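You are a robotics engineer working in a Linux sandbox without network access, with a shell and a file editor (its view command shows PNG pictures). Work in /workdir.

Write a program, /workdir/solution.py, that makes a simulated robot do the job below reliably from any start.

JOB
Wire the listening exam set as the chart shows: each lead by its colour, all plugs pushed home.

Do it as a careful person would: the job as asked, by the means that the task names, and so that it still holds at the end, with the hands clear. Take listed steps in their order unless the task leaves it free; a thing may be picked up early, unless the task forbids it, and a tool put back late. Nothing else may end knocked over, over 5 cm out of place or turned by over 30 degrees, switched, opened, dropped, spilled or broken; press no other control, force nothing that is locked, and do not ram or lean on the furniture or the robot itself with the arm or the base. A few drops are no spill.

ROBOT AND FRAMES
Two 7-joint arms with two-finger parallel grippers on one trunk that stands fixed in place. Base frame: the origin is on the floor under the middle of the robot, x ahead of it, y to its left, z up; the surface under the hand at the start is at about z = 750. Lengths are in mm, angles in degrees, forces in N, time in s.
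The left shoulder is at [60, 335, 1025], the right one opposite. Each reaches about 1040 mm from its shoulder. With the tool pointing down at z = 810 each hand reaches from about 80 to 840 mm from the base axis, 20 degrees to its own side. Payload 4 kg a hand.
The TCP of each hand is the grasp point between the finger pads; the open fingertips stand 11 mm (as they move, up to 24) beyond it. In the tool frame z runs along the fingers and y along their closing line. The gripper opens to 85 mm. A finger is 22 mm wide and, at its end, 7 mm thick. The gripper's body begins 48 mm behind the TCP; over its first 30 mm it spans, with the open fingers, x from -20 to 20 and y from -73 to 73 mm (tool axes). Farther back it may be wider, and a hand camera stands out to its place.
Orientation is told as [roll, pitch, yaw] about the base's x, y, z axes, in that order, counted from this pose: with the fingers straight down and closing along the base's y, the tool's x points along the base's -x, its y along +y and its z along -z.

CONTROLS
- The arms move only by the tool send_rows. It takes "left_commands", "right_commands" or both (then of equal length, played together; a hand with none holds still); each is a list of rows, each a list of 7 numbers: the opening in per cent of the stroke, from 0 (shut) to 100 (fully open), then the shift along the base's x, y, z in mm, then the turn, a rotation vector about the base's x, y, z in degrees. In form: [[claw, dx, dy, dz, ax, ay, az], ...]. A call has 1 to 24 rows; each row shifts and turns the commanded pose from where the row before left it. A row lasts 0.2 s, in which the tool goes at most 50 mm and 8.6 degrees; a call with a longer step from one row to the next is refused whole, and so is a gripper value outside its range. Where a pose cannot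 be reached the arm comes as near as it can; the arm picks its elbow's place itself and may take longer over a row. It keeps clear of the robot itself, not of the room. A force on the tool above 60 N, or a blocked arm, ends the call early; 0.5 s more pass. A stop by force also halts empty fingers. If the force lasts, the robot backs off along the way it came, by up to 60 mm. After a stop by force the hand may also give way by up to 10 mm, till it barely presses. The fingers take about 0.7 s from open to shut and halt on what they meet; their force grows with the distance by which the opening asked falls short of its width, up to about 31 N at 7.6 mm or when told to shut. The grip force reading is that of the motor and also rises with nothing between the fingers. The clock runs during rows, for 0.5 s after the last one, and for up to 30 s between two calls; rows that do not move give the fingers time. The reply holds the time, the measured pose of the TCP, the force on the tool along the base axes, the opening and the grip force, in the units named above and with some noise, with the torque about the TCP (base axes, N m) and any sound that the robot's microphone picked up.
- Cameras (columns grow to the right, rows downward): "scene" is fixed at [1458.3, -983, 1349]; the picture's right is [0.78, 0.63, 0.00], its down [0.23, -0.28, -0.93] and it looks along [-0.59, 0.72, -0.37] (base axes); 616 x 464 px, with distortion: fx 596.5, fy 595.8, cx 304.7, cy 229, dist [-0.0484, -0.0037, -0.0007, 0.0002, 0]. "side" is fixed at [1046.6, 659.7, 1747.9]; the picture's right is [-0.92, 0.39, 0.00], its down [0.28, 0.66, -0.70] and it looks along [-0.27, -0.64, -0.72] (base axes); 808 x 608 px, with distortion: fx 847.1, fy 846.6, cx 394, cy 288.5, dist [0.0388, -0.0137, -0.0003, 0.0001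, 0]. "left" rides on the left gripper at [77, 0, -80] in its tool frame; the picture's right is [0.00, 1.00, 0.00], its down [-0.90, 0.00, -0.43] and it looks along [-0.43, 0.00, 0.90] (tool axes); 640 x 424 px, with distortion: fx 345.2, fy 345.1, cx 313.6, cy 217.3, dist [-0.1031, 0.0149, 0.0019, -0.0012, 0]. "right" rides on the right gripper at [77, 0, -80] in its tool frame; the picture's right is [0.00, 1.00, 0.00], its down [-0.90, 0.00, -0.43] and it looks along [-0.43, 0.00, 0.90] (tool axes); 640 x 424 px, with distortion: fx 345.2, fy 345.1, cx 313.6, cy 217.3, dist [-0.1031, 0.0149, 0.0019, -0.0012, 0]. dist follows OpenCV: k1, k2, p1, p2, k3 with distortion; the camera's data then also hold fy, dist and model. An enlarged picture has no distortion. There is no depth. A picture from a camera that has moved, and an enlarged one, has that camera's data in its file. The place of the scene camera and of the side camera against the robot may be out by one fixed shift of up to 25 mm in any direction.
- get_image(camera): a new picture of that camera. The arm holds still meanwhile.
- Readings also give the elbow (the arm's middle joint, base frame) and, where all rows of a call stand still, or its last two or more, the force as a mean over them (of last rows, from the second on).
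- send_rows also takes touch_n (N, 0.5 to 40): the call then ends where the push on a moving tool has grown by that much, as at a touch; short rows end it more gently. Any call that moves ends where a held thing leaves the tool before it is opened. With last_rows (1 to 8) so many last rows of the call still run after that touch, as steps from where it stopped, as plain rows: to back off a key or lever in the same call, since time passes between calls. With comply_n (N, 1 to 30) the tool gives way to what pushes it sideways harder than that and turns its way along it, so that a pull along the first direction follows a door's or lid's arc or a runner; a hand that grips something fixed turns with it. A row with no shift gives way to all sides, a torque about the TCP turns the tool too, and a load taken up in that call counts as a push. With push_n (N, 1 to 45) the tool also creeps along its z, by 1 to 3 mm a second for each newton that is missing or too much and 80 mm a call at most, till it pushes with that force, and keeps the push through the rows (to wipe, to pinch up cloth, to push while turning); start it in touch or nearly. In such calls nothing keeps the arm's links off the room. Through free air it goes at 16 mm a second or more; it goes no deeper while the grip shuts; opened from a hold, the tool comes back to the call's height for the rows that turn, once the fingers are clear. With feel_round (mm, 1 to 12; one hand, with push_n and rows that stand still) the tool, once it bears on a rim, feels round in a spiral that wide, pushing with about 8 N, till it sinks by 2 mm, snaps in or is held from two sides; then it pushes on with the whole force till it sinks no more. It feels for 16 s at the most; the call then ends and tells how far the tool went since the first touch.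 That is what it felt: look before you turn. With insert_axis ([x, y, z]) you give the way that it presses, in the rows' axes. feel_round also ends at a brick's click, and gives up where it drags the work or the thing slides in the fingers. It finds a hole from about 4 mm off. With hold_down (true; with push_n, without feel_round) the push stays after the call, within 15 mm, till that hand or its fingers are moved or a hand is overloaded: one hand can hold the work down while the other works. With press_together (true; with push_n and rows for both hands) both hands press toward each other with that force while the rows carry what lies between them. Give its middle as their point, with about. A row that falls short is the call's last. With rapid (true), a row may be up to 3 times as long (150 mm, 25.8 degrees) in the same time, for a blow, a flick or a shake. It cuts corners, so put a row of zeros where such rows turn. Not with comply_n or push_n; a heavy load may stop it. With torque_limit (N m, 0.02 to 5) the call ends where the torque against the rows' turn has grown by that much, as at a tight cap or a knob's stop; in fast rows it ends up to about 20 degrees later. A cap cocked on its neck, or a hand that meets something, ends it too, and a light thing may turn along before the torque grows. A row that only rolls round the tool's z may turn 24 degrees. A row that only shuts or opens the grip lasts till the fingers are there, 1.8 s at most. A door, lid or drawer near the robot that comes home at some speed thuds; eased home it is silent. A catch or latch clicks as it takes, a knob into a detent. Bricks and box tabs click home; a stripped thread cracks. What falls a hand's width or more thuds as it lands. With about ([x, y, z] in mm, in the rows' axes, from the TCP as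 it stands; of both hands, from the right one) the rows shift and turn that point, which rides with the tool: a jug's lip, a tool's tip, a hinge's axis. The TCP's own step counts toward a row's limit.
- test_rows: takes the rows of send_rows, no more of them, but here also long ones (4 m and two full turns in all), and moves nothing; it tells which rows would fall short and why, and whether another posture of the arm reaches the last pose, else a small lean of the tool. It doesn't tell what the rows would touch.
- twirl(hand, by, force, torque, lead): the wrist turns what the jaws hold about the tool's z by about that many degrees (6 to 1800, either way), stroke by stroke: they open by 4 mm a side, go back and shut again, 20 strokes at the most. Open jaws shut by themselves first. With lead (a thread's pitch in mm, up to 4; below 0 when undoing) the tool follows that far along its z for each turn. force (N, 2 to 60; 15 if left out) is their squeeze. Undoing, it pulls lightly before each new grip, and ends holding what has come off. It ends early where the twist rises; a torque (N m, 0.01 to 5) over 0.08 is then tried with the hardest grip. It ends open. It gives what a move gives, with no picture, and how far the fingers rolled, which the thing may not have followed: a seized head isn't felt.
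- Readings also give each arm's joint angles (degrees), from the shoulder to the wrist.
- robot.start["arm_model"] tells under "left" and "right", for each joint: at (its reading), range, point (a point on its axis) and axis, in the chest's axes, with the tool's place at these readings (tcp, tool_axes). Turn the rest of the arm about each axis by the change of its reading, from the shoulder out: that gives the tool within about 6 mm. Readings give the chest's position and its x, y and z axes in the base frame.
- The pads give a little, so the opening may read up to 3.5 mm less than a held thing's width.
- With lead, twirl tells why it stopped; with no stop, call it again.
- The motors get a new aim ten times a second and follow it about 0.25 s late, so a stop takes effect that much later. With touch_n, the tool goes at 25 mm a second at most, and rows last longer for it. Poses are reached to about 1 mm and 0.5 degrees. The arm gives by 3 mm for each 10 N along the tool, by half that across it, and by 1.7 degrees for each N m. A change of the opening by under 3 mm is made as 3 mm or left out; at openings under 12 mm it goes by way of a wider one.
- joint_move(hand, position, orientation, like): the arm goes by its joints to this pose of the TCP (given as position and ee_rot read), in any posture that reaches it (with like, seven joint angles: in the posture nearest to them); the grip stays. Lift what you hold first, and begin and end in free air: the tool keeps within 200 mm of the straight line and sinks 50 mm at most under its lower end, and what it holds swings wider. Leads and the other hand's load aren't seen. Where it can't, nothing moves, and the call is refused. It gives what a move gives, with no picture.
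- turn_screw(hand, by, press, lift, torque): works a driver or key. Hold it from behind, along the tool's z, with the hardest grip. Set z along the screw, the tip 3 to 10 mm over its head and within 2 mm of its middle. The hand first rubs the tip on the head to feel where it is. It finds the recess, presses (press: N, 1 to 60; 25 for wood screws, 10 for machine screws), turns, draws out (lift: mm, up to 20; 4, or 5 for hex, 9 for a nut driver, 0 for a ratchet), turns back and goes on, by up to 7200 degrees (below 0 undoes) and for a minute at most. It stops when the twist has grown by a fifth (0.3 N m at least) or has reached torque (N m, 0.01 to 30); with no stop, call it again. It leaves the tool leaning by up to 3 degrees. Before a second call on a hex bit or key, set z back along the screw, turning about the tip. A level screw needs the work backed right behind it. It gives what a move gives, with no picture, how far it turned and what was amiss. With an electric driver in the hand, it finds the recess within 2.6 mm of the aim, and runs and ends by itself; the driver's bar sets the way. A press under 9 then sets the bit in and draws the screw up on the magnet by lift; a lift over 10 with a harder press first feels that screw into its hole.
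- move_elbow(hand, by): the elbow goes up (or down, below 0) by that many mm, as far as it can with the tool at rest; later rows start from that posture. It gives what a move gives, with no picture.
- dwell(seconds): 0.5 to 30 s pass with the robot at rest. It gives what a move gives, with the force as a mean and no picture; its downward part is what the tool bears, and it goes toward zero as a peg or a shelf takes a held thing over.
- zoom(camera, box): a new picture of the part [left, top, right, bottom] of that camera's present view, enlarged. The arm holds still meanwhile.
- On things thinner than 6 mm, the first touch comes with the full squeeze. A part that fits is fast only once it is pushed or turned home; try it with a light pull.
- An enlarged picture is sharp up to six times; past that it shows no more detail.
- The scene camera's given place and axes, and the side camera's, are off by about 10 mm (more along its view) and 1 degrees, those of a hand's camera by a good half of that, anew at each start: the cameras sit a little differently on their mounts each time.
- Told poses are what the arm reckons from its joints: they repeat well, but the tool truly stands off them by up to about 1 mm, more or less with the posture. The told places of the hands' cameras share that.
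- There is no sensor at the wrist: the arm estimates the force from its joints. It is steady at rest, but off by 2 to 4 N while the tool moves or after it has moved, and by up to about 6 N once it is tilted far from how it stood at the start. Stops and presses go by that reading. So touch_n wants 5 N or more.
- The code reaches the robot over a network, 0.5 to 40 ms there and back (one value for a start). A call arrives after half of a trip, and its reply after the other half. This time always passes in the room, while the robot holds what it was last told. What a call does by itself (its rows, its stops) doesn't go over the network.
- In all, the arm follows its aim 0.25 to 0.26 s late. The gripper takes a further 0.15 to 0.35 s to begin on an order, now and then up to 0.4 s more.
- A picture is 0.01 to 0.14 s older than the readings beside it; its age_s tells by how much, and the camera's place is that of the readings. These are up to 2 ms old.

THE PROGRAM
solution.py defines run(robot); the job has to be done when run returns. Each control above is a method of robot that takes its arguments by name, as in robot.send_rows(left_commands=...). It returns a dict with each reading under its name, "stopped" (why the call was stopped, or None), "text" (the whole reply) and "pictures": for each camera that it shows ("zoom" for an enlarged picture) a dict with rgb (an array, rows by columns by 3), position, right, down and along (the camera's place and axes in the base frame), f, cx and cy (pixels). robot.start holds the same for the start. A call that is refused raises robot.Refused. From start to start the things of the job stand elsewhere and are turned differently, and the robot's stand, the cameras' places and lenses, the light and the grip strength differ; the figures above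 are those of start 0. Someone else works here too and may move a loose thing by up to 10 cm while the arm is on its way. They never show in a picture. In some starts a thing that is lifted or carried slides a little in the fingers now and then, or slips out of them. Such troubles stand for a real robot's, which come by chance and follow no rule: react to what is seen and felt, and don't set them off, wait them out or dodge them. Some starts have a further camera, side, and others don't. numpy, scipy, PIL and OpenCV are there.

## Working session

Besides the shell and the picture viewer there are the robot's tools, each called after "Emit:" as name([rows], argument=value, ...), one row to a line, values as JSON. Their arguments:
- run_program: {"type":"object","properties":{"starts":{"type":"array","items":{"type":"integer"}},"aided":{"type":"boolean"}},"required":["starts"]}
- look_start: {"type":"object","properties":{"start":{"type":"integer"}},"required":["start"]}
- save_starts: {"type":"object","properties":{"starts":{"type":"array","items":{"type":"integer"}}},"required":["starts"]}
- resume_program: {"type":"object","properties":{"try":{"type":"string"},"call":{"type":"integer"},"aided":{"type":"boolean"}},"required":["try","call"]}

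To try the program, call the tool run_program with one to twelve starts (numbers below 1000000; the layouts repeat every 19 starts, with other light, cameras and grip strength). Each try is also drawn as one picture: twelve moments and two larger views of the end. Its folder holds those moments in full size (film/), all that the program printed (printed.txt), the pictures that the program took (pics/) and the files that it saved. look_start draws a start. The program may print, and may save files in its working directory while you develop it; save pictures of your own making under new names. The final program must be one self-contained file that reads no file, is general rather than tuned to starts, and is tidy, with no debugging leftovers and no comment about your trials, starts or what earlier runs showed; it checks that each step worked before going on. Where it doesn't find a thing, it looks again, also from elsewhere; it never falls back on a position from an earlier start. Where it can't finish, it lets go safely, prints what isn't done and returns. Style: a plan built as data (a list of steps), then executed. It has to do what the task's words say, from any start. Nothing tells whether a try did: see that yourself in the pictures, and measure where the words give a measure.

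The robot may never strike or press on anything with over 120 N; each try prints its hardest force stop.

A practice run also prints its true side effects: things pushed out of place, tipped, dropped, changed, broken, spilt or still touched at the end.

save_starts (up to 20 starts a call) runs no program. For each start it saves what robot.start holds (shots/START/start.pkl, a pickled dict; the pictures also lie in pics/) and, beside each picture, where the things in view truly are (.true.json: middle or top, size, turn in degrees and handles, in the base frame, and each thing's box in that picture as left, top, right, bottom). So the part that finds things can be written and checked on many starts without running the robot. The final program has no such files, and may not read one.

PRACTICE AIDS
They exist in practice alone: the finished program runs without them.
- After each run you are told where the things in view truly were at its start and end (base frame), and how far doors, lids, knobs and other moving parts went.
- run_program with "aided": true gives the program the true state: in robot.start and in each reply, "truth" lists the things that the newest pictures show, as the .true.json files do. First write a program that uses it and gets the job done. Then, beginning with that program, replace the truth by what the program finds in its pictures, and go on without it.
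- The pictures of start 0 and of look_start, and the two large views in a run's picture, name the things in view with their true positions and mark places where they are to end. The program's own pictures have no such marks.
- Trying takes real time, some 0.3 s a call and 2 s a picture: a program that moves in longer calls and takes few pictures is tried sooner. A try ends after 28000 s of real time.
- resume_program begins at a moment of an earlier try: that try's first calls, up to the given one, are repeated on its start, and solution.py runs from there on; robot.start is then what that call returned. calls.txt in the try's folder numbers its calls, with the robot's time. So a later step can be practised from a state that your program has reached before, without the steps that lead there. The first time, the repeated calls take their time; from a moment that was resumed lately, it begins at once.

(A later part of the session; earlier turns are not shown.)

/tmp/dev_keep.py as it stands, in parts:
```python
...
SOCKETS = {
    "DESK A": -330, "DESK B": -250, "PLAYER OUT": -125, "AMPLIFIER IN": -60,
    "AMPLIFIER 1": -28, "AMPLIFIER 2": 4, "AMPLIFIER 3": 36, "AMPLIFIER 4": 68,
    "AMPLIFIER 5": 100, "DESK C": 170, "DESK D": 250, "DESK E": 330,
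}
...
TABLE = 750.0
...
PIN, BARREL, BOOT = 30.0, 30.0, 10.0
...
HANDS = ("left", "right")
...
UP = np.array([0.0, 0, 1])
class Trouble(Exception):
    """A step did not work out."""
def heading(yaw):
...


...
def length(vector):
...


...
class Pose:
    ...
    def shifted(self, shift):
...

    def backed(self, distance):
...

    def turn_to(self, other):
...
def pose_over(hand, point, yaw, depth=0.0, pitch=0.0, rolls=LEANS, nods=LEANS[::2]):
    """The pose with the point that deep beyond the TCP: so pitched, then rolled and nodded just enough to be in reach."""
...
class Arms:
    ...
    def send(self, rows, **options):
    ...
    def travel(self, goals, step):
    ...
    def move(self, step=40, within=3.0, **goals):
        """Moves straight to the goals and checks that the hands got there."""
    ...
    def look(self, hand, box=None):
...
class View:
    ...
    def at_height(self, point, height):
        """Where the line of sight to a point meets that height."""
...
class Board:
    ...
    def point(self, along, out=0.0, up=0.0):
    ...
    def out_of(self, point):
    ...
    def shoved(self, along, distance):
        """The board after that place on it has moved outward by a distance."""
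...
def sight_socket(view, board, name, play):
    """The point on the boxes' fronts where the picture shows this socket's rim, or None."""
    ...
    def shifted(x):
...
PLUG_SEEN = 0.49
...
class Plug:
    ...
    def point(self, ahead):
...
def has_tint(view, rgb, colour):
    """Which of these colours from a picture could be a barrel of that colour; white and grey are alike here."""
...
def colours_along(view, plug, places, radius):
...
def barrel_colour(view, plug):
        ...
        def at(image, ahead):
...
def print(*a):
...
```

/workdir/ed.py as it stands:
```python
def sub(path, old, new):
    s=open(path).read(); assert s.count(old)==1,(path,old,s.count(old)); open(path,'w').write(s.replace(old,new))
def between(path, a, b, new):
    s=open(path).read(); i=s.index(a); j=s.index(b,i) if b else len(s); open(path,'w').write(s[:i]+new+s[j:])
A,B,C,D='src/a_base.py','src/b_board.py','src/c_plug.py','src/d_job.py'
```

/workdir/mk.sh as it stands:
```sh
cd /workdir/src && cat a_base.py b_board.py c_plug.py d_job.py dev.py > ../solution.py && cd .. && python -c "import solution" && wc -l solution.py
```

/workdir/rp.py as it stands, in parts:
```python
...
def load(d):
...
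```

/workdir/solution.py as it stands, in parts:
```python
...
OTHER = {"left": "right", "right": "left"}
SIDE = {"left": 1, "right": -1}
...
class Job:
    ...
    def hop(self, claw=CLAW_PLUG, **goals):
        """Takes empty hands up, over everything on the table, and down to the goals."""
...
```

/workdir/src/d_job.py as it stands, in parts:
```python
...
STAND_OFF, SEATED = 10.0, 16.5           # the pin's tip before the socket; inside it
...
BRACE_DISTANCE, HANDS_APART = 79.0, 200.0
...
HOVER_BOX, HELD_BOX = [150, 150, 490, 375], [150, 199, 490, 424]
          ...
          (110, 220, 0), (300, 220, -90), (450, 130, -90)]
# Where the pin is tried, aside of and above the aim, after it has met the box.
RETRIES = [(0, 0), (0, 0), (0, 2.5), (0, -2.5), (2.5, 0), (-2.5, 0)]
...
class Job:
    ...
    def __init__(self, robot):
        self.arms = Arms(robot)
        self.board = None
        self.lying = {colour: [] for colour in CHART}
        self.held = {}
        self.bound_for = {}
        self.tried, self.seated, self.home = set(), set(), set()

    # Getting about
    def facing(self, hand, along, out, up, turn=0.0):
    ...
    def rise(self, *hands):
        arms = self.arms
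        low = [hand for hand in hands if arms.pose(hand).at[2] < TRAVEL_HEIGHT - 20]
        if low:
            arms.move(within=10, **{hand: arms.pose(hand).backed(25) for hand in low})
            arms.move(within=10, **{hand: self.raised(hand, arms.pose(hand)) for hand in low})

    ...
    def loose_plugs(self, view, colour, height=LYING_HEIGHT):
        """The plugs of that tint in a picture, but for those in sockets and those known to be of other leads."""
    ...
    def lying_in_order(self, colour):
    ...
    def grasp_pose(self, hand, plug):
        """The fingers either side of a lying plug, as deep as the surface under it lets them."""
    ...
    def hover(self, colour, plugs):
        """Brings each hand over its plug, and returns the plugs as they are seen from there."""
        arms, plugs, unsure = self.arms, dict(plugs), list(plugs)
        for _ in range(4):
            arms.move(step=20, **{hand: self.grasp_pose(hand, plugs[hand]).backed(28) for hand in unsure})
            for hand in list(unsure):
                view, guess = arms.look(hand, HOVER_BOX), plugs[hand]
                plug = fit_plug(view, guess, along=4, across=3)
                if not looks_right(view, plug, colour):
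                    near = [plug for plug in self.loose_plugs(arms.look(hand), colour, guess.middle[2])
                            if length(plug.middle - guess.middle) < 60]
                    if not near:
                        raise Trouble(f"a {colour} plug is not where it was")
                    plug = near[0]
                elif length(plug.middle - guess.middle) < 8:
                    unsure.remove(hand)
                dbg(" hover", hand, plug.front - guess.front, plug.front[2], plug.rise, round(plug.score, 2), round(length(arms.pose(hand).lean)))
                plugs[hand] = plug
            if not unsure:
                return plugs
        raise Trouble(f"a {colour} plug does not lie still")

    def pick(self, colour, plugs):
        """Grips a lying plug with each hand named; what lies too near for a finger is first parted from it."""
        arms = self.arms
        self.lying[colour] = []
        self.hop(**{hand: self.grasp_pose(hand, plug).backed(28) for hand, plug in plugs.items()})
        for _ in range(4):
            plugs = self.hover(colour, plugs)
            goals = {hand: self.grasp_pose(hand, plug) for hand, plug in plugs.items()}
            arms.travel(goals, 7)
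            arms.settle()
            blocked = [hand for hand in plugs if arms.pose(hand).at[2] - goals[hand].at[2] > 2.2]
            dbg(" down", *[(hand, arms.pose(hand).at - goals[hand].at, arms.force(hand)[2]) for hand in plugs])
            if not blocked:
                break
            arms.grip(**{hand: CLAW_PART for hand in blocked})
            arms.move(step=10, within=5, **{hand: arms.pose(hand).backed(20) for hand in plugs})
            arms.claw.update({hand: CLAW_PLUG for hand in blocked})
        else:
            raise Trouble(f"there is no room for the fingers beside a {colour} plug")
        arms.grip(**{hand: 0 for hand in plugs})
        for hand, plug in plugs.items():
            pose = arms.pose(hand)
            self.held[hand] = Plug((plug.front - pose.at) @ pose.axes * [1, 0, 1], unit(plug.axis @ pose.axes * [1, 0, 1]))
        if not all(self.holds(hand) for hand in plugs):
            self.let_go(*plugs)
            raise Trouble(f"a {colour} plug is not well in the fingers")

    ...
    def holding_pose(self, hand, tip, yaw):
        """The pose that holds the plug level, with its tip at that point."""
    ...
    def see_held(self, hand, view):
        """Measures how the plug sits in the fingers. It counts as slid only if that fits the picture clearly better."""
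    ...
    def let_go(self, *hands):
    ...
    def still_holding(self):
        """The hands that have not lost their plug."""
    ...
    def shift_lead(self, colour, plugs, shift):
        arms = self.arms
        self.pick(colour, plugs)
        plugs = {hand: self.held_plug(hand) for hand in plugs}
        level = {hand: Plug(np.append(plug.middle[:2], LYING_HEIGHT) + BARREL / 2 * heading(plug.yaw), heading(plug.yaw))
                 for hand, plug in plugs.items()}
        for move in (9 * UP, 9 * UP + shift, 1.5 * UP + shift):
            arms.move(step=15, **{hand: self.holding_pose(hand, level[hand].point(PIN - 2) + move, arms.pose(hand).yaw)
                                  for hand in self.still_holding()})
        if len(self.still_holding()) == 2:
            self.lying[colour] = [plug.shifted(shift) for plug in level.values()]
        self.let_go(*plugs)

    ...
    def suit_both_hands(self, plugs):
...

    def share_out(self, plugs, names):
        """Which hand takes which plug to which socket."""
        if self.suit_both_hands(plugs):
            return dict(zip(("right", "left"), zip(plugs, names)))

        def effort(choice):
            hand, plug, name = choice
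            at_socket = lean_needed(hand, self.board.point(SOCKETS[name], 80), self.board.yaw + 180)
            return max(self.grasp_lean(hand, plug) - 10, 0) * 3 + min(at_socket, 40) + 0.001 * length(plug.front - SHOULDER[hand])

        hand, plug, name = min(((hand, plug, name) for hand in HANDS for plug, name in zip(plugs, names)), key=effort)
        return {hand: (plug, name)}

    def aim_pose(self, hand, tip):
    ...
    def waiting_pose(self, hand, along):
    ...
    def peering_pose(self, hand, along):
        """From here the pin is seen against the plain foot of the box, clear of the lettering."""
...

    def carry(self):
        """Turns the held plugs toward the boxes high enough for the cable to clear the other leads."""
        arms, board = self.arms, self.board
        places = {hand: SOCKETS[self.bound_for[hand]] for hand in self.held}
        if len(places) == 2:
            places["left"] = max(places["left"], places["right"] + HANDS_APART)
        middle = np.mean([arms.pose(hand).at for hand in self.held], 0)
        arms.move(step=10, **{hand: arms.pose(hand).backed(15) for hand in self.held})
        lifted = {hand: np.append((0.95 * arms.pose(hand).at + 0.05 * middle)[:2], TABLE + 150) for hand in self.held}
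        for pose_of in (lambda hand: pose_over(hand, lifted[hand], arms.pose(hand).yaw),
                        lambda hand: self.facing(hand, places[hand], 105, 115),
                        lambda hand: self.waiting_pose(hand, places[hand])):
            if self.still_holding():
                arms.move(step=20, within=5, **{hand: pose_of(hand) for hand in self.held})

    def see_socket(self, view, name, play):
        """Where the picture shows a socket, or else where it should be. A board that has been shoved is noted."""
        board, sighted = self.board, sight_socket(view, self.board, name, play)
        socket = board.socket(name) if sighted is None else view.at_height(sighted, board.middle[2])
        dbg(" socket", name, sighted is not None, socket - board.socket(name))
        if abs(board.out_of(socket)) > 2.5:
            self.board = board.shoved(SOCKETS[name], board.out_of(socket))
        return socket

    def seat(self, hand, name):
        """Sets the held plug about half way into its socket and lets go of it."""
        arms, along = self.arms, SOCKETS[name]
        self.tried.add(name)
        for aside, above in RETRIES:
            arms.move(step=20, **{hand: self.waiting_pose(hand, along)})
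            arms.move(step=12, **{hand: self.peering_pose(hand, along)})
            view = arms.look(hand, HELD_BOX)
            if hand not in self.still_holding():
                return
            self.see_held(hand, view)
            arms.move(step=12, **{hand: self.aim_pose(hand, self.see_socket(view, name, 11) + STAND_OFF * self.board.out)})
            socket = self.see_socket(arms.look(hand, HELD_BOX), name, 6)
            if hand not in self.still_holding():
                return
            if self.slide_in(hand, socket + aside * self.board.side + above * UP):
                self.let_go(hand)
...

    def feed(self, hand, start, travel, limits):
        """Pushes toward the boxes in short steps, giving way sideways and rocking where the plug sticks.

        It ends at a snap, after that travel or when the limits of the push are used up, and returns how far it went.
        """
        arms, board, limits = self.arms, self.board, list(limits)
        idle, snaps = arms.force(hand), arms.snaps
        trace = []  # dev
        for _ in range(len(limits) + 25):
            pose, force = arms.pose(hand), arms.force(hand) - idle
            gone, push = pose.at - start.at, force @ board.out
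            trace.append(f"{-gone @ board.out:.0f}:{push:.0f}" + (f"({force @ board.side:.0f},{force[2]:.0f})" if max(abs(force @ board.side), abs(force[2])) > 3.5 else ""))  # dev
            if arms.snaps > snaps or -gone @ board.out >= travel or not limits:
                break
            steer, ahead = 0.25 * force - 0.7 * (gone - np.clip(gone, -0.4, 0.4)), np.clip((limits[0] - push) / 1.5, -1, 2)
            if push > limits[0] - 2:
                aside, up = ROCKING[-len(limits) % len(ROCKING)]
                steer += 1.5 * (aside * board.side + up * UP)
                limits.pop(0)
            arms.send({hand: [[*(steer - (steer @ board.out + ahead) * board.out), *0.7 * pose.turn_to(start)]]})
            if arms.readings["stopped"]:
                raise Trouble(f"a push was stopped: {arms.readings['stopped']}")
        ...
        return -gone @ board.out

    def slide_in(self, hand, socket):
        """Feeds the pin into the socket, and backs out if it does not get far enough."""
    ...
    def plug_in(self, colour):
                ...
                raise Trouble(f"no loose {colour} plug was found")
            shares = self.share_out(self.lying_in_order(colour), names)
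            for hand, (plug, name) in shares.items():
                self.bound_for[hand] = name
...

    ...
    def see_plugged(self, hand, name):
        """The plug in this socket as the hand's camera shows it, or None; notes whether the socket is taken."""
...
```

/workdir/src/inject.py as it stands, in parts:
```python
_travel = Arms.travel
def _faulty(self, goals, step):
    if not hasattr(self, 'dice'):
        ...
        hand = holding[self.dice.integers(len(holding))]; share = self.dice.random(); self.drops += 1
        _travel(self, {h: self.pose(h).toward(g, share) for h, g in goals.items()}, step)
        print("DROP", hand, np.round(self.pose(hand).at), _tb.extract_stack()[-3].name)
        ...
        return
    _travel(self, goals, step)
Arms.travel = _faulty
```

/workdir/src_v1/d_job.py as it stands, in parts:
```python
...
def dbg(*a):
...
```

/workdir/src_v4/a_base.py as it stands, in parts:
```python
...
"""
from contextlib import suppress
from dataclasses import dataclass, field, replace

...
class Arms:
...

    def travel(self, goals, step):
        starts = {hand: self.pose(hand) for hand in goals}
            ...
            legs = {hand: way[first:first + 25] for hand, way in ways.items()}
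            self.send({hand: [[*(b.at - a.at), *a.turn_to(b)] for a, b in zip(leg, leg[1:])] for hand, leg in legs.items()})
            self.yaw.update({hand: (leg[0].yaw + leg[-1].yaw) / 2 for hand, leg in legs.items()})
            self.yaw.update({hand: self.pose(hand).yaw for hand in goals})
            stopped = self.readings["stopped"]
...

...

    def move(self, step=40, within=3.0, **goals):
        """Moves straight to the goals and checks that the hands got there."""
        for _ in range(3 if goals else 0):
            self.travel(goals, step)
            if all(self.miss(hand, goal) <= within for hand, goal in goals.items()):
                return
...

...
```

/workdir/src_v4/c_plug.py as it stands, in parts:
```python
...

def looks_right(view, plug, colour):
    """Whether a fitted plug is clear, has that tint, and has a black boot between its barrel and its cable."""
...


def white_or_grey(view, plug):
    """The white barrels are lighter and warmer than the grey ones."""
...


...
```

View /workdir/view/a.jpg

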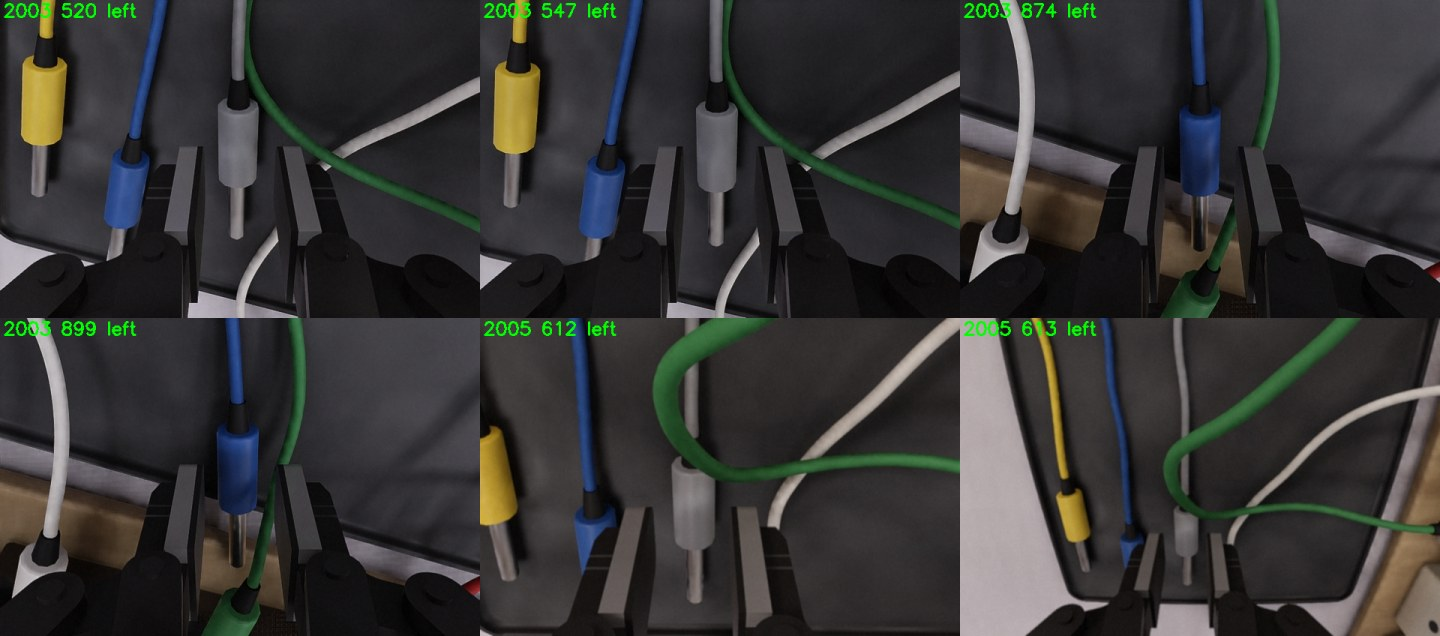

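```bash
cd /workdir; python - <<'E'
from ed import *
# arms: optional touch guard
sub(A,"    def travel(self, goals, step):","    def travel(self, goals, step, **options):")
sub(A,'''            self.send({hand: [[*(b.at - a.at), *a.turn_to(b)] for a, b in zip(leg, leg[1:])] for hand, leg in legs.items()})
''','''            self.send({hand: [[*(b.at - a.at), *a.turn_to(b)] for a, b in zip(leg, leg[1:])]
                       for hand, leg in legs.items()}, **options)
''')
sub(A,'''    def move(self, step=40, within=3.0, **goals):
        """Moves straight to the goals and checks that the hands got there."""
        for _ in range(3 if goals else 0):
            self.travel(goals, step)
''','''    def move(self, step=40, within=3.0, gently=False, **goals):
        """Moves straight to the goals and checks that the hands got there. A gentle move stops at a slight pull."""
        for _ in range(3 if goals else 0):
            self.travel(goals, step, **({"touch_n": 10} if gently else {}))
''')
sub(A,"from contextlib import suppress\n","from collections import Counter\nfrom contextlib import suppress\n")
# plugs
between(C,"def looks_right(","def white_or_grey",'''def is_barrel(view, plug, colour):
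    return plug.score > PLUG_SEEN and bool(has_tint(view, barrel_colour(view, plug), colour))


def looks_right(view, plug, colour):
    """Whether a fitted plug is clear, has that tint, and has a black boot between its barrel and its cable."""
    boot = colours_along(view, plug, (-35, -37, -38.5), 3).max(1).min()
    cable = colours_along(view, plug, (-42, -44, -46), 2).max()
    return is_barrel(view, plug, colour) and boot < 0.55 * min(barrel_colour(view, plug).max(), cable)


''')
# job
sub(D,'''        self.bound_for = {}
''','''        self.bound_for = {}
        self.attempts = Counter()
''')
sub(D,'''# Where the pin is tried''','''# Where the fingers are tried, aside of a lying plug, and how far short of their depth they may stop.
GRASPS = [(0, 2.2), (0, 2.2), (3, 2.2), (-3, 2.2), (0, 4.6)]
# Where the pin is tried''')
between(D,"                if not looks_right(view, plug, colour):","                elif length(plug.middle - guess.middle) < 8:",'''                near = [] if looks_right(view, plug, colour) else [
                    other for other in self.loose_plugs(arms.look(hand), colour, guess.middle[2])
                    if length(other.middle - guess.middle) < 60]
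                if near:
                    plug = near[0]
                elif not is_barrel(view, plug, colour):
                    raise Trouble(f"a {colour} plug is not where it was")
''')
sub(D,'''        arms = self.arms
        self.lying[colour] = []
''','''        arms, blocked = self.arms, []
        self.lying[colour] = []
''')
sub(D,'''        for _ in range(4):
            plugs = self.hover(colour, plugs)
            goals = {hand: self.grasp_pose(hand, plug) for hand, plug in plugs.items()}
''','''        for aside, short in GRASPS:
            plugs = self.hover(colour, plugs)
            goals = {hand: self.grasp_pose(hand, plug).shifted(aside * (hand in blocked) * heading(plug.yaw + 90))
                     for hand, plug in plugs.items()}
''')
sub(D,"goals[hand].at[2] > 2.2]","goals[hand].at[2] > short]")
sub(D,'''            arms.move(step=15, **{hand: self.holding_pose(hand, level[hand].point(PIN - 2) + move, arms.pose(hand).yaw)
                                  for hand in self.still_holding()})''','''            arms.move(step=15, **{hand: self.holding_pose(hand, plug.point(PIN - 2) + move, arms.pose(hand).yaw)
                                  for hand, plug in level.items()})''')
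between(D,"    def share_out(","        def effort(",'''    def share_out(self, colour, names):
        """Which hand takes which plug to which socket. A lead that has resisted twice is taken by one end at a time."""
        plugs = self.lying_in_order(colour)
        pairs = list(zip(plugs, names))
        if self.attempts[colour] > 2:
            pairs = [pairs[self.attempts[colour] % len(pairs)]]
        elif self.suit_both_hands(plugs):
            return dict(zip(("right", "left"), pairs))

''')
sub(D,"min(((hand, plug, name) for hand in HANDS for plug, name in zip(plugs, names)), key=effort)","min(((hand, *pair) for hand in HANDS for pair in pairs), key=effort)")
sub(D,"            shares = self.share_out(self.lying_in_order(colour), names)\n","            self.attempts[colour] += 1\n            shares = self.share_out(colour, names)\n")
between(D,"    def carry(self):","    def feed(",'''    def carry(self):
        """Turns the held plugs toward the boxes high enough for the cable to clear the other leads.

        After a mishap the leads may be entangled, so from then on they are carried gently.
        """
        arms = self.arms
        picked = {hand: arms.pose(hand) for hand in self.held}
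        places = {hand: SOCKETS[self.bound_for[hand]] for hand in picked}
        if len(places) == 2:
            places["left"] = max(places["left"], places["right"] + HANDS_APART)
        middle = np.mean([pose.at for pose in picked.values()], 0)
        arms.move(step=10, **{hand: pose.backed(15) for hand, pose in picked.items()})
        lifted = {hand: np.append((0.95 * arms.pose(hand).at + 0.05 * middle)[:2], TABLE + 150) for hand in picked}
        for pose_of in (lambda hand: pose_over(hand, lifted[hand], picked[hand].yaw),
                        lambda hand: self.facing(hand, places[hand], 105, 115),
                        lambda hand: self.waiting_pose(hand, places[hand])):
            try:
                arms.move(step=20, within=5, gently=max(self.attempts.values()) > 1,
                          **{hand: pose_of(hand) for hand in picked})
            except Trouble:
                if arms.readings["stopped"]:
                    self.lay_back(picked)
                raise

    def lay_back(self, poses):
        """Returns the plugs of a lead that is caught to where they were picked up."""
        arms = self.arms
        arms.move(step=20, within=10, **{hand: pose.shifted((arms.pose(hand).at[2] - pose.at[2]) * UP)
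                                         for hand, pose in poses.items()})
        arms.move(step=10, within=8, **{hand: pose.backed(3) for hand, pose in poses.items()})
        self.let_go(*poses)

    def see_socket(self, view, name, play):
        """Where the picture shows a socket, or None. A board that has been shoved is noted."""
        board, sighted = self.board, sight_socket(view, self.board, name, play)
        dbg(" socket", name, sighted is not None, sighted is not None and view.at_height(sighted, board.middle[2]) - board.socket(name))
        if sighted is None:
            return None
        socket = view.at_height(sighted, board.middle[2])
        if abs(board.out_of(socket)) > 2.5:
            self.board = board.shoved(SOCKETS[name], board.out_of(socket))
        return socket

    def line_up(self, hand, name):
        """Brings the held pin before its socket by eye, and returns the socket's place; None if the plug was lost."""
        arms = self.arms
        arms.move(step=20, **{hand: self.waiting_pose(hand, SOCKETS[name])})
        arms.move(step=12, **{hand: self.peering_pose(hand, SOCKETS[name])})
        view = arms.look(hand, HELD_BOX)
        if hand not in self.still_holding():
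            return None
        self.see_held(hand, view)
        far = self.see_socket(view, name, 11)
        aim = self.board.socket(name) if far is None else far
        arms.move(step=12, **{hand: self.aim_pose(hand, aim + STAND_OFF * self.board.out)})
        near = self.see_socket(arms.look(hand, HELD_BOX), name, 6)
        if hand not in self.still_holding():
            return None
        if near is None and far is None:
            raise Trouble(f"{name} is not where it was")
        return far if near is None else near

    def seat(self, hand, name):
        """Sets the held plug about half way into its socket and lets go of it."""
        self.tried.add(name)
        for aside, above in RETRIES:
            socket = self.line_up(hand, name)
            if socket is None:
                return
            if self.slide_in(hand, socket + aside * self.board.side + above * UP):
                self.let_go(hand)
                self.seated.add(name)
                self.see_plugged(hand, name)
                return
        raise Trouble(f"the plug would not enter {name}")

''')
sub('src/inject.py',"def _faulty(self, goals, step):","def _faulty(self, goals, step, **o):")
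sub('src/inject.py',"for h, g in goals.items()}, step)","for h, g in goals.items()}, step, **o)")
sub('src/inject.py',"    _travel(self, goals, step)\nArms","    _travel(self, goals, step, **o)\nArms")
E
sh mk.sh; grep -n -A26 "def plug_in" src/d_job.py
```

```text
1327 solution.py
472:    def plug_in(self, colour):
473-        """Sets whatever is still loose of this lead into its sockets."""
474-        for _ in range(2):
475-            self.look_into([name for name in CHART[colour] if name in self.tried - self.seated])
476-            names = sorted(set(CHART[colour]) - self.seated, key=SOCKETS.get)
477-            if not names:
478-                return
479-            self.check_board(names)
480-            self.recall_lead(colour)
481-            if not self.lying[colour]:
482-                raise Trouble(f"no loose {colour} plug was found")
483-            self.attempts[colour] += 1
484-            shares = self.share_out(colour, names)
485-            for hand, (plug, name) in shares.items():
486-                self.bound_for[hand] = name
487-                if OTHER[hand] not in shares:
488-                    self.hop(**{OTHER[hand]: self.aside(OTHER[hand], plug.front, self.board.socket(name))})
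489-            self.pick(colour, {hand: plug for hand, (plug, name) in shares.items()})
490-            self.carry()
491-            for hand in self.still_holding():
492-                if len(shares) == 2 and OTHER[hand] not in self.held:
493-                    along = SIDE[hand] * max(SIDE[hand] * SOCKETS[shares[hand][1]] - HANDS_APART, -400)
494-                    self.hop(**{OTHER[hand]: self.facing(OTHER[hand], along, 40, 75)})
495-                self.seat(hand, shares[hand][1])
496-        if not self.seated >= set(CHART[colour]):
497-            raise Trouble("a plug is still loose")
498-
```

```bash
cd /workdir; python - <<'E'
from ed import *
sub(D,'''            for hand in self.still_holding():
                if len(shares) == 2 and OTHER[hand] not in self.held:
                    along = SIDE[hand] * max(SIDE[hand] * SOCKETS[shares[hand][1]] - HANDS_APART, -400)
                    self.hop(**{OTHER[hand]: self.facing(OTHER[hand], along, 40, 75)})
                self.seat(hand, shares[hand][1])
''','''            for hand, (plug, name) in shares.items():
                if hand not in self.still_holding():
                    continue
                if len(shares) == 2 and OTHER[hand] not in self.held:
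                    along = SIDE[hand] * max(SIDE[hand] * SOCKETS[name] - HANDS_APART, -400)
                    self.hop(**{OTHER[hand]: self.facing(OTHER[hand], along, 40, 75)})
                self.seat(hand, name)
''')
E
sh mk.sh; cat src/inject.py >> solution.py; python -c "import solution"
```

```text
1329 solution.py
```

Emit:
run_program(starts=[2002,2003,2005,2008,2009,2017,2018], aided=true)

```text
start 2002: the program ran to its end; ended at 1232 s after 1100 calls; force stops 0; side effects: none; picture: runs/021_start2002/film.png
truly, at the start (base frame, mm): grey lead middle [744.0, -110.0, 757.0]; grey plug middle [744.0, -320.0, 761.0], turned -178.0 degrees; grey plug middle [744.0, 100.0, 761.0], turned -2.0 degrees; red lead middle [642.0, -85.0, 757.0]; red plug middle [642.0, -295.0, 761.0], turned -4.0 degrees; red plug middle [642.0, 125.0, 761.0], turned -108.0 degrees; yellow lead middle [812.0, -120.0, 757.0]; yellow plug middle [812.0, -330.0, 762.0], turned -95.0 degrees; yellow plug middle [812.0, 90.0, 761.0], turned -2.0 degrees; green lead middle [710.0, -75.0, 757.0]; green plug middle [710.0, -285.0, 761.0], turned -8.0 degrees; green plug middle [710.0, 135.0, 762.0], turned -104.0 degrees; blue lead middle [778.0, -90.0, 757.0]; blue plug middle [778.0, -300.0, 761.0], turned -178.0 degrees; blue plug middle [778.0, 120.0, 761.0], turned -2.0 degrees; white lead middle [676.0, -125.0, 757.0]
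truly, at the end (base frame, mm): grey lead middle [703.0, -185.0, 772.0]; grey plug middle [587.0, -224.0, 791.0], turned -97.0 degrees; grey plug middle [587.0, -159.0, 791.0], turned 83.0 degrees; red lead middle [631.0, -275.0, 773.0]; red plug middle [590.0, -429.0, 791.0], turned -96.0 degrees; red plug middle [586.0, -127.0, 791.0], turned 91.0 degrees; yellow lead middle [683.0, -219.0, 779.0]; yellow plug middle [589.0, -349.0, 791.0], turned 98.0 degrees; yellow plug middle [586.0, -95.0, 791.0], turned 89.0 degrees; green lead middle [697.0, 10.0, 772.0]; green plug middle [585.0, -63.0, 791.0], turned -91.0 degrees; green plug middle [584.0, 71.0, 791.0], turned -85.0 degrees; blue lead middle [693.0, 64.0, 775.0]; blue plug middle [585.0, -31.0, 791.0], turned 100.0 degrees; blue plug middle [583.0, 151.0, 791.0], turned 89.0 degrees; white lead middle [684.0, 119.0, 773.0]
[52] DROP left [642. 100. 898.] carry
[58] a plug has slipped out of the fingers
[113] DROP right [ 654. -128.  845.] line_up
[120] a plug has slipped out of the fingers
[122] plug in the red lead: a plug is still loose
[283] plug in the white lead: a move was stopped: stopped in row 6 (right hand): the force on the tool changed by as much as was asked; the commanded pose now lies on the row's line, as far along as the tool got
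[309] plug in the white lead: a move was stopped: stopped in row 6 (right hand): the force on the tool changed by as much as was asked; the commanded pose now lies on the row's line, as far along as the tool got
[526] DROP left [658.  72. 821.] line_up
[533] a plug has slipped out of the fingers
[1101] All twelve plugs are home.

start 2003: the program ran to its end; ended at 1115 s after 1064 calls; force stops 0; side effects: none; picture: runs/021_start2003/film.png
truly, at the start (base frame, mm): grey lead middle [794.0, -10.0, 757.0]; grey plug middle [794.0, -220.0, 761.0], turned -178.0 degrees; grey plug middle [794.0, 200.0, 761.0], turned -2.0 degrees; red lead middle [692.0, 15.0, 757.0]; red plug middle [692.0, -195.0, 761.0], turned -4.0 degrees; red plug middle [692.0, 225.0, 761.0], turned -108.0 degrees; yellow lead middle [862.0, -20.0, 757.0]; yellow plug middle [862.0, -230.0, 762.0], turned -95.0 degrees; yellow plug middle [862.0, 190.0, 761.0], turned -2.0 degrees; green lead middle [760.0, 25.0, 757.0]; green plug middle [760.0, -185.0, 761.0], turned -8.0 degrees; green plug middle [760.0, 235.0, 762.0], turned -104.0 degrees; blue lead middle [828.0, 10.0, 757.0]; blue plug middle [828.0, -200.0, 761.0], turned -178.0 degrees; blue plug middle [828.0, 220.0, 761.0], turned -2.0 degrees; white lead middle [726.0, -25.0, 757.0]
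truly, at the end (base frame, mm): grey lead middle [749.0, -90.0, 774.0]; grey plug middle [632.0, -125.0, 791.0], turned 90.0 degrees; grey plug middle [632.0, -60.0, 791.0], turned 90.0 degrees; red lead middle [706.0, -179.0, 777.0]; red plug middle [632.0, -330.0, 791.0], turned -93.0 degrees; red plug middle [632.0, -28.0, 791.0], turned 48.0 degrees; yellow lead middle [728.0, -121.0, 781.0]; yellow plug middle [632.0, -250.0, 791.0], turned 91.0 degrees; yellow plug middle [632.0, 4.0, 791.0], turned 89.0 degrees; green lead middle [745.0, 108.0, 772.0]; green plug middle [632.0, 36.0, 791.0], turned -92.0 degrees; green plug middle [632.0, 170.0, 791.0], turned -87.0 degrees; blue lead middle [742.0, 163.0, 775.0]; blue plug middle [632.0, 68.0, 791.0], turned 90.0 degrees; blue plug middle [632.0, 250.0, 791.0], turned 88.0 degrees; white lead middle [732.0, 218.0, 773.0]
[479] DROP left [730.  75. 898.] carry
[484] a plug has slipped out of the fingers
[489] DROP right [ 717. -125.  827.] line_up
[496] a plug has slipped out of the fingers
[555] plug in the grey lead: a plug is still loose
[701] DROP right [705.  63. 844.] line_up
[708] a plug has slipped out of the fingers
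[1065] All twelve plugs are home.

start 2005: the program ran to its end; ended at 1119 s after 1067 calls; force stops 0; side effects: none; picture: runs/021_start2005/film.png
truly, at the start (base frame, mm): grey lead middle [744.0, -110.0, 757.0]; grey plug middle [744.0, -320.0, 761.0], turned -178.0 degrees; grey plug middle [744.0, 100.0, 761.0], turned -2.0 degrees; red lead middle [642.0, -85.0, 757.0]; red plug middle [642.0, -295.0, 761.0], turned -4.0 degrees; red plug middle [642.0, 125.0, 761.0], turned -108.0 degrees; yellow lead middle [812.0, -120.0, 757.0]; yellow plug middle [812.0, -330.0, 762.0], turned -95.0 degrees; yellow plug middle [812.0, 90.0, 761.0], turned -2.0 degrees; green lead middle [710.0, -75.0, 757.0]; green plug middle [710.0, -285.0, 761.0], turned -8.0 degrees; green plug middle [710.0, 135.0, 762.0], turned -104.0 degrees; blue lead middle [778.0, -90.0, 757.0]; blue plug middle [778.0, -300.0, 761.0], turned -178.0 degrees; blue plug middle [778.0, 120.0, 761.0], turned -2.0 degrees; white lead middle [676.0, -125.0, 757.0]
truly, at the end (base frame, mm): grey lead middle [698.0, -189.0, 772.0]; grey plug middle [582.0, -225.0, 791.0], turned -99.0 degrees; grey plug middle [582.0, -160.0, 791.0], turned 88.0 degrees; red lead middle [656.0, -279.0, 777.0]; red plug middle [582.0, -430.0, 791.0], turned -155.0 degrees; red plug middle [582.0, -128.0, 791.0], turned 87.0 degrees; yellow lead middle [678.0, -222.0, 779.0]; yellow plug middle [582.0, -350.0, 791.0], turned 95.0 degrees; yellow plug middle [582.0, -96.0, 791.0], turned 89.0 degrees; green lead middle [695.0, 9.0, 772.0]; green plug middle [582.0, -64.0, 791.0], turned 90.0 degrees; green plug middle [582.0, 70.0, 791.0], turned -75.0 degrees; blue lead middle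 [692.0, 61.0, 775.0]; blue plug middle [582.0, -32.0, 791.0], turned -118.0 degrees; blue plug middle [582.0, 150.0, 791.0], turned 87.0 degrees; white lead middle [683.0, 119.0, 774.0]
[209] DROP right [637.   0. 809.] slide_in
[295] DROP right [634.   0. 811.] slide_in
[313] plug in the white lead: a plug is still loose
[453] DROP right [654. -64. 844.] line_up
[460] a plug has slipped out of the fingers
[1068] All twelve plugs are home.

start 2008: the program ran to its end; ended at 2698 s after 2293 calls; force stops 0; side effects: none; picture: runs/021_start2008/film.png
truly, at the start (base frame, mm): grey lead middle [744.0, -110.0, 757.0]; grey plug middle [744.0, -320.0, 761.0], turned -178.0 degrees; grey plug middle [744.0, 100.0, 761.0], turned -2.0 degrees; red lead middle [642.0, -85.0, 757.0]; red plug middle [642.0, -295.0, 761.0], turned -4.0 degrees; red plug middle [642.0, 125.0, 761.0], turned -108.0 degrees; yellow lead middle [812.0, -120.0, 757.0]; yellow plug middle [812.0, -330.0, 762.0], turned -95.0 degrees; yellow plug middle [812.0, 90.0, 761.0], turned -2.0 degrees; green lead middle [710.0, -75.0, 757.0]; green plug middle [710.0, -285.0, 761.0], turned -8.0 degrees; green plug middle [710.0, 135.0, 762.0], turned -104.0 degrees; blue lead middle [778.0, -90.0, 757.0]; blue plug middle [778.0, -300.0, 761.0], turned -178.0 degrees; blue plug middle [778.0, 120.0, 761.0], turned -2.0 degrees; white lead middle [676.0, -125.0, 757.0]
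truly, at the end (base frame, mm): grey lead middle [703.0, -181.0, 779.0]; grey plug middle [589.0, -223.0, 797.0], turned -18.0 degrees; grey plug middle [587.0, -158.0, 797.0], turned 115.0 degrees; red lead middle [641.0, -280.0, 796.0]; red plug middle [594.0, -427.0, 797.0], turned -94.0 degrees; red plug middle [587.0, -126.0, 797.0], turned 95.0 degrees; yellow lead middle [664.0, -249.0, 785.0]; yellow plug middle [679.0, -413.0, 757.0], turned -76.0 degrees; yellow plug middle [586.0, -94.0, 797.0], turned -114.0 degrees; green lead middle [639.0, -44.0, 792.0]; green plug middle [585.0, -62.0, 797.0], turned -82.0 degrees; green plug middle [581.0, 72.0, 797.0], turned 103.0 degrees; blue lead middle [685.0, 77.0, 777.0]; blue plug middle [584.0, -30.0, 797.0], turned 85.0 degrees; blue plug middle [579.0, 152.0, 797.0], turned 143.0 degrees; white lead middle [673.0, 104.0, 774.0]
lies on the row's line, as far along as the tool got
[440] plug in the white lead: a move was stopped: stopped in row 14 (left hand): the force on the tool changed by as much as was asked; the commanded pose now lies on the row's line, as far along as the tool got
[552] plug in the white lead: there is no room for the fingers beside a white plug
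[614] plug in the white lead: there is no room for the fingers beside a white plug
[694] plug in the green lead: AMPLIFIER 3 is not where it was
[740] plug in the green lead: a green plug is not where it was
[1091] plug in the blue lead: AMPLIFIER 4 is not where it was
[1196] plug in the blue lead: AMPLIFIER 4 is not where it was
[1364] plug in the yellow lead: DESK B is not where it was
[1416] plug in the yellow lead: DESK B is not where it was
[1553] plug in the yellow lead: DESK B is not where it was
[1595] plug in the yellow lead: DESK B is not where it was
[1735] plug in the white lead: there is no room for the fingers beside a white plug
[1801] plug in the white lead: a move was stopped: stopped in row 5 (right hand): the force on the tool changed by as much as was asked; the commanded pose now lies on the row's line, as far along as the tool got
[1910] plug in the red lead: a red plug is not where it was
[1943] plug in the red lead: a move was stopped: stopped in row 5 (right hand): the arm was blocked (upper arm on something outside); the commanded pose is now the measured one
[2007] push home at DESK A: a move was stopped: stopped in row 4 (left hand): the arm was blocked (upper arm on something outside); the commanded pose is now the measured one
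[2022] push home at DESK A: a push was stopped: stopped in row 1 (right hand): the held thing left the tool; the commanded pose is now the measured one
[2023] come clear: a hand ran into something
[2024] push home at DESK A: a hand ran into something
[2040] plug in the yellow lead: the sockets are not where they were
[2055] plug in the yellow lead: the sockets are not where they were
[2070] plug in the yellow lead: the sockets are not where they were
[2085] plug in the yellow lead: the sockets are not where they were
[2140] plug in the yellow lead: the sockets are not where they were
[2155] plug in the yellow lead: the sockets are not where they were
[2191] plug in the yellow lead: DESK B is not where it was
[2227] plug in the yellow lead: a yellow plug is not where it was
[2294] Not done: the red plug is not home in DESK A; the yellow plug is not home in DESK B

start 2009: the program ran to its end; ended at 1656 s after 1615 calls; force stops 0; side effects: none; picture: runs/021_start2009/film.png
truly, at the start (base frame, mm): grey lead middle [744.0, -110.0, 757.0]; grey plug middle [744.0, -320.0, 761.0], turned -178.0 degrees; grey plug middle [744.0, 100.0, 761.0], turned -2.0 degrees; red lead middle [642.0, -85.0, 757.0]; red plug middle [642.0, -295.0, 761.0], turned -4.0 degrees; red plug middle [642.0, 125.0, 761.0], turned -108.0 degrees; yellow lead middle [812.0, -120.0, 757.0]; yellow plug middle [812.0, -330.0, 762.0], turned -95.0 degrees; yellow plug middle [812.0, 90.0, 761.0], turned -2.0 degrees; green lead middle [710.0, -75.0, 757.0]; green plug middle [710.0, -285.0, 761.0], turned -8.0 degrees; green plug middle [710.0, 135.0, 762.0], turned -104.0 degrees; blue lead middle [778.0, -90.0, 757.0]; blue plug middle [778.0, -300.0, 761.0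], turned -178.0 degrees; blue plug middle [778.0, 120.0, 761.0], turned -2.0 degrees; white lead middle [676.0, -125.0, 757.0]
truly, at the end (base frame, mm): grey lead middle [700.0, -187.0, 772.0]; grey plug middle [584.0, -224.0, 791.0], turned -94.0 degrees; grey plug middle [584.0, -159.0, 791.0], turned 83.0 degrees; red lead middle [648.0, -280.0, 773.0]; red plug middle [586.0, -429.0, 791.0], turned 95.0 degrees; red plug middle [583.0, -127.0, 791.0], turned 90.0 degrees; yellow lead middle [680.0, -220.0, 780.0]; yellow plug middle [585.0, -349.0, 791.0], turned 92.0 degrees; yellow plug middle [583.0, -95.0, 791.0], turned 89.0 degrees; green lead middle [695.0, 10.0, 772.0]; green plug middle [583.0, -63.0, 791.0], turned 91.0 degrees; green plug middle [582.0, 71.0, 791.0], turned 80.0 degrees; blue lead middle [691.0, 63.0, 775.0]; blue plug middle [583.0, -31.0, 791.0], turned 126.0 degrees; blue plug middle [581.0, 151.0, 791.0], turned 79.0 degrees; white lead middle [682.0, 118.0, 773.0]
[88] DROP left [ 638. -126.  809.] slide_in
[269] plug in the white lead: a move was stopped: stopped in row 6 (right hand): the force on the tool changed by as much as was asked; the commanded pose now lies on the row's line, as far along as the tool got
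[295] plug in the white lead: a move was stopped: stopped in row 6 (right hand): the force on the tool changed by as much as was asked; the commanded pose now lies on the row's line, as far along as the tool got
[372] DROP right [669.   1. 875.] carry
[377] a plug has slipped out of the fingers
[379] plug in the white lead: a plug is still loose
[486] push home at DESK E: a push was stopped: stopped in row 1 (left hand): the held thing left the tool; the commanded pose is now the measured one
[542] push home at DESK E: the plug in DESK E did not snap home
[601] push home at DESK E: the plug in DESK E did not snap home
[621] DROP right [683. -63. 902.] carry
[626] a plug has slipped out of the fingers
[1260] push home at DESK E: the plug in DESK E did not snap home
[1316] push home at DESK E: the plug in DESK E did not snap home
[1372] push home at DESK E: the plug in DESK E did not snap home
[1465] push home at DESK E: the plug in DESK E did not snap home
[1520] push home at DESK E: the plug in DESK E did not snap home
[1577] push home at DESK E: the plug in DESK E did not snap home
[1616] Not done: the white plug is not home in DESK E

start 2017: the program ran to its end; ended at 1123 s after 1040 calls; force stops 0; side effects: none; picture: runs/021_start2017/film.png
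truly, at the start (base frame, mm): grey lead middle [797.0, -61.0, 757.0]; grey plug middle [798.0, -271.0, 761.0], turned -178.0 degrees; grey plug middle [797.0, 149.0, 761.0], turned -2.0 degrees; red lead middle [695.0, -37.0, 757.0]; red plug middle [696.0, -247.0, 761.0], turned -4.0 degrees; red plug middle [694.0, 173.0, 761.0], turned -108.0 degrees; yellow lead middle [865.0, -71.0, 757.0]; yellow plug middle [866.0, -281.0, 762.0], turned -95.0 degrees; yellow plug middle [865.0, 139.0, 761.0], turned -2.0 degrees; green lead middle [763.0, -27.0, 757.0]; green plug middle [764.0, -237.0, 761.0], turned -8.0 degrees; green plug middle [762.0, 183.0, 762.0], turned -104.0 degrees; blue lead middle [831.0, -41.0, 757.0]; blue plug middle [832.0, -251.0, 761.0], turned -178.0 degrees; blue plug middle [830.0, 169.0, 761.0], turned -2.0 degrees; white lead middle [729.0, -77.0, 757.0]
truly, at the end (base frame, mm): grey lead middle [742.0, -136.0, 772.0]; grey plug middle [626.0, -174.0, 791.0], turned 95.0 degrees; grey plug middle [625.0, -109.0, 791.0], turned 53.0 degrees; red lead middle [700.0, -228.0, 776.0]; red plug middle [628.0, -379.0, 791.0], turned 126.0 degrees; red plug middle [625.0, -77.0, 791.0], turned 88.0 degrees; yellow lead middle [722.0, -169.0, 779.0]; yellow plug middle [627.0, -299.0, 791.0], turned 94.0 degrees; yellow plug middle [625.0, -45.0, 791.0], turned 89.0 degrees; green lead middle [737.0, 59.0, 772.0]; green plug middle [625.0, -13.0, 791.0], turned -123.0 degrees; green plug middle [623.0, 121.0, 791.0], turned 88.0 degrees; blue lead middle [732.0, 112.0, 777.0]; blue plug middle [624.0, 19.0, 791.0], turned 95.0 degrees; blue plug middle [622.0, 201.0, 791.0], turned -89.0 degrees; white lead middle [723.0, 169.0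, 773.0]
[516] DROP left [ 699. -103.  820.] line_up
[523] a plug has slipped out of the fingers
[566] DROP right [ 706. -111.  900.] carry
[572] a plug has slipped out of the fingers
[574] plug in the grey lead: a plug is still loose
[711] DROP left [824. 144. 900.] carry
[717] a plug has slipped out of the fingers
[1041] All twelve plugs are home.

start 2018: the program ran to its end; ended at 1120 s after 1041 calls; force stops 0; side effects: none; picture: runs/021_start2018/film.png
truly, at the start (base frame, mm): grey lead middle [794.0, -110.0, 757.0]; grey plug middle [794.0, -320.0, 761.0], turned -178.0 degrees; grey plug middle [794.0, 100.0, 761.0], turned -2.0 degrees; red lead middle [692.0, -85.0, 757.0]; red plug middle [692.0, -295.0, 761.0], turned -4.0 degrees; red plug middle [692.0, 125.0, 761.0], turned -108.0 degrees; yellow lead middle [862.0, -120.0, 757.0]; yellow plug middle [862.0, -330.0, 762.0], turned -95.0 degrees; yellow plug middle [862.0, 90.0, 761.0], turned -2.0 degrees; green lead middle [760.0, -75.0, 757.0]; green plug middle [760.0, -285.0, 761.0], turned -8.0 degrees; green plug middle [760.0, 135.0, 762.0], turned -104.0 degrees; blue lead middle [828.0, -90.0, 757.0]; blue plug middle [828.0, -300.0, 761.0], turned -178.0 degrees; blue plug middle [828.0, 120.0, 761.0], turned -2.0 degrees; white lead middle [726.0, -125.0, 757.0]
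truly, at the end (base frame, mm): grey lead middle [744.0, -207.0, 773.0]; grey plug middle [628.0, -245.0, 791.0], turned 95.0 degrees; grey plug middle [629.0, -180.0, 791.0], turned 89.0 degrees; red lead middle [702.0, -302.0, 775.0]; red plug middle [626.0, -449.0, 791.0], turned 155.0 degrees; red plug middle [629.0, -148.0, 791.0], turned 88.0 degrees; yellow lead middle [725.0, -241.0, 780.0]; yellow plug middle [627.0, -370.0, 791.0], turned 90.0 degrees; yellow plug middle [630.0, -116.0, 791.0], turned 89.0 degrees; green lead middle [744.0, -14.0, 773.0]; green plug middle [630.0, -84.0, 791.0], turned -92.0 degrees; green plug middle [632.0, 50.0, 791.0], turned -81.0 degrees; blue lead middle [741.0, 41.0, 777.0]; blue plug middle [630.0, -52.0, 791.0], turned 91.0 degrees; blue plug middle [632.0, 130.0, 791.0], turned 88.0 degrees; white lead middle [725.0, 88.0, 777.0]
[207] DROP left [725.  63. 861.] carry
[214] a plug has slipped out of the fingers
[831] DROP right [ 701. -371.  851.] carry
[836] a plug has slipped out of the fingers
[1042] All twelve plugs are home.
```

```bash
cd /workdir; grep -E "^\[(4[5-9].|5[0-4].)\]" runs/021_start2009/dbg.txt | cut -c1-250; python - <<'E'
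import pickle
L=pickle.load(open('/workdir/runs/021_start2009/log.pkl','rb'))
print([i for i,(n,k,r) in enumerate(L) if 'snap' in r.get('text','')])
for i in range(478,489):
    n,k,r=L[i]
    if n=='send_rows': print(i,r['left_position'],r['left_force'],r['left_gripper_width'],r['left_grip_force'],(r['stopped'] or '')[:70],[l for l in r['text'].split('\n') if 'heard' in l])
E
```

```text
[453]  feed 1 8.9 [-16.5   3.4  38.1] 0:0 1:-2 3:-2 4:-1 4:2 5:6 5:7 6:10 8:9 10:7 12:9 13:8 15:10
[459]  plugged AMPLIFIER 5 [-0.6  0.2 -0.3] 1.2 0.2 0.8
[459] == push home at DESK E 548.2
[465]  plugged DESK E [13.8 -0.3  0.4] -0.2 0.1 0.7
[486] push home at DESK E: a push was stopped: stopped in row 1 (left hand): the held thing left the tool; the commanded pose is now the measured one
[489] == push home at DESK E 575.4
[493]  plugged DESK E [ 1.4 -0.3  0.4] 0.7 -1.3 0.7
[539]  feed 0 9.6 [-15.2  -8.   38.4] 0:0 2:0 3:0 4:4 4:7 4:10 4:14(-1,-4) 4:16 4:19(-1,-4) 4:18 4:19 5:19 5:21 5:22 5:22 5:23 5:25(0,-4) 5:24 5:25 5:25 5:27(0,-4) 5:26 5:29 5:28 5:27 5:30 5:27 5:27 5:29 5:26 5:28 5:30 5:27 5:28 5:28 5:29 5:27 5:30 5
[542] push home at DESK E: the plug in DESK E did not snap home
[544] == push home at DESK E 620.7
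[548]  plugged DESK E [ 0.7 -0.6  0.5] -0.5 -0.3 0.7
[192, 222, 452, 485, 737, 765, 864, 895, 993, 1023, 1125, 1158]
478 [627.8, 230.5, 805.2] [14.0, 1.1, 0.2] 10.1 1.0  []
479 [627.2, 230.5, 804.8] [16.0, 2.7, 1.1] 10.3 1.7  []
480 [626.7, 230.8, 805.0] [17.5, 1.3, 1.6] 10.3 1.1  []
481 [624.9, 230.3, 805.1] [16.2, 2.3, 0.0] 10.3 1.3  []
482 [623.1, 230.6, 804.6] [16.7, 1.7, 1.2] 10.3 1.3  []
483 [621.6, 230.6, 804.5] [16.5, 1.7, 1.8] 10.3 1.4  []
484 [619.6, 229.9, 804.9] [16.4, 1.9, 1.9] 10.3 6.1  []
485 [618.1, 230.3, 804.0] [1.3, 0.5, 2.6] 10.1 0.0 stopped in row 1 (left hand): the held thing left the tool; the comman ['heard: snap']
486 [618.3, 230.6, 828.3] [0.5, -0.2, 1.0] 10.1 0.1  []
487 [617.4, 229.7, 830.3] [1.2, -0.1, 0.6] 10.1 0.0  []
488 [617.2, 229.6, 861.9] [0.2, -0.1, 0.3] 10.1 0.0  []
```

```bash
cd /workdir; grep -E "DROP|stopped|slipped" runs/021_start2008/dbg.txt | head -9 | cut -c1-110; grep " track" runs/021_start2008/dbg.txt | head -16 | cut -c1-60 | paste - -
```

```text
[118] DROP right [ 695. -430.  851.] put_down
[129] DROP left [ 656. -120.  846.] put_down
[167] DROP right [ 678. -122.  905.] carry
[173] a plug has slipped out of the fingers
[404] plug in the white lead: a move was stopped: stopped in row 15 (left hand): the force on the tool changed
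[440] plug in the white lead: a move was stopped: stopped in row 14 (left hand): the force on the tool changed
[1801] plug in the white lead: a move was stopped: stopped in row 5 (right hand): the force on the tool change
[1943] plug in the red lead: a move was stopped: stopped in row 5 (right hand): the arm was blocked (upper arm
[2007] push home at DESK A: a move was stopped: stopped in row 4 (left hand): the arm was blocked (upper arm o
[40] track [577.4 -99.7 791. ] 0.0 9 set()	[84] track [577.3 -99.6 791. ] 0.0 9 set()
[146] track [577.6 -99.7 791. ] -0.0 9 set()	[182] track [577.7 -99.6 791. ] -0.0 9 set()
[228] track [577.6 -99.6 791. ] -0.0 8 set()	[290] track [578.8 -99.6 791. ] -0.3 2 set()
[387] track [577.7 -99.8 791. ] 0.0 7 set()	[410] track [577.9 -99.9 791. ] 0.1 8 set()
[446] track [ 578.  -100.1  791. ] 0.1 7 set()	[496] track [577.6 -99.9 791. ] 0.1 8 set()
[558] track [ 577.7 -100.1  791. ] 0.1 8 set()	[667] track [ 577.6 -100.1  791. ] 0.1 8 set()
[717] track [577.7 -99.9 791. ] 0.1 8 set()	[749] track [577.5 -99.8 791. ] 0.2 8 set()
[812] track [ 577.5 -100.   791. ] 0.1 7 set()	[928] track [577.3 -99.8 791. ] 0.1 7 set()
```

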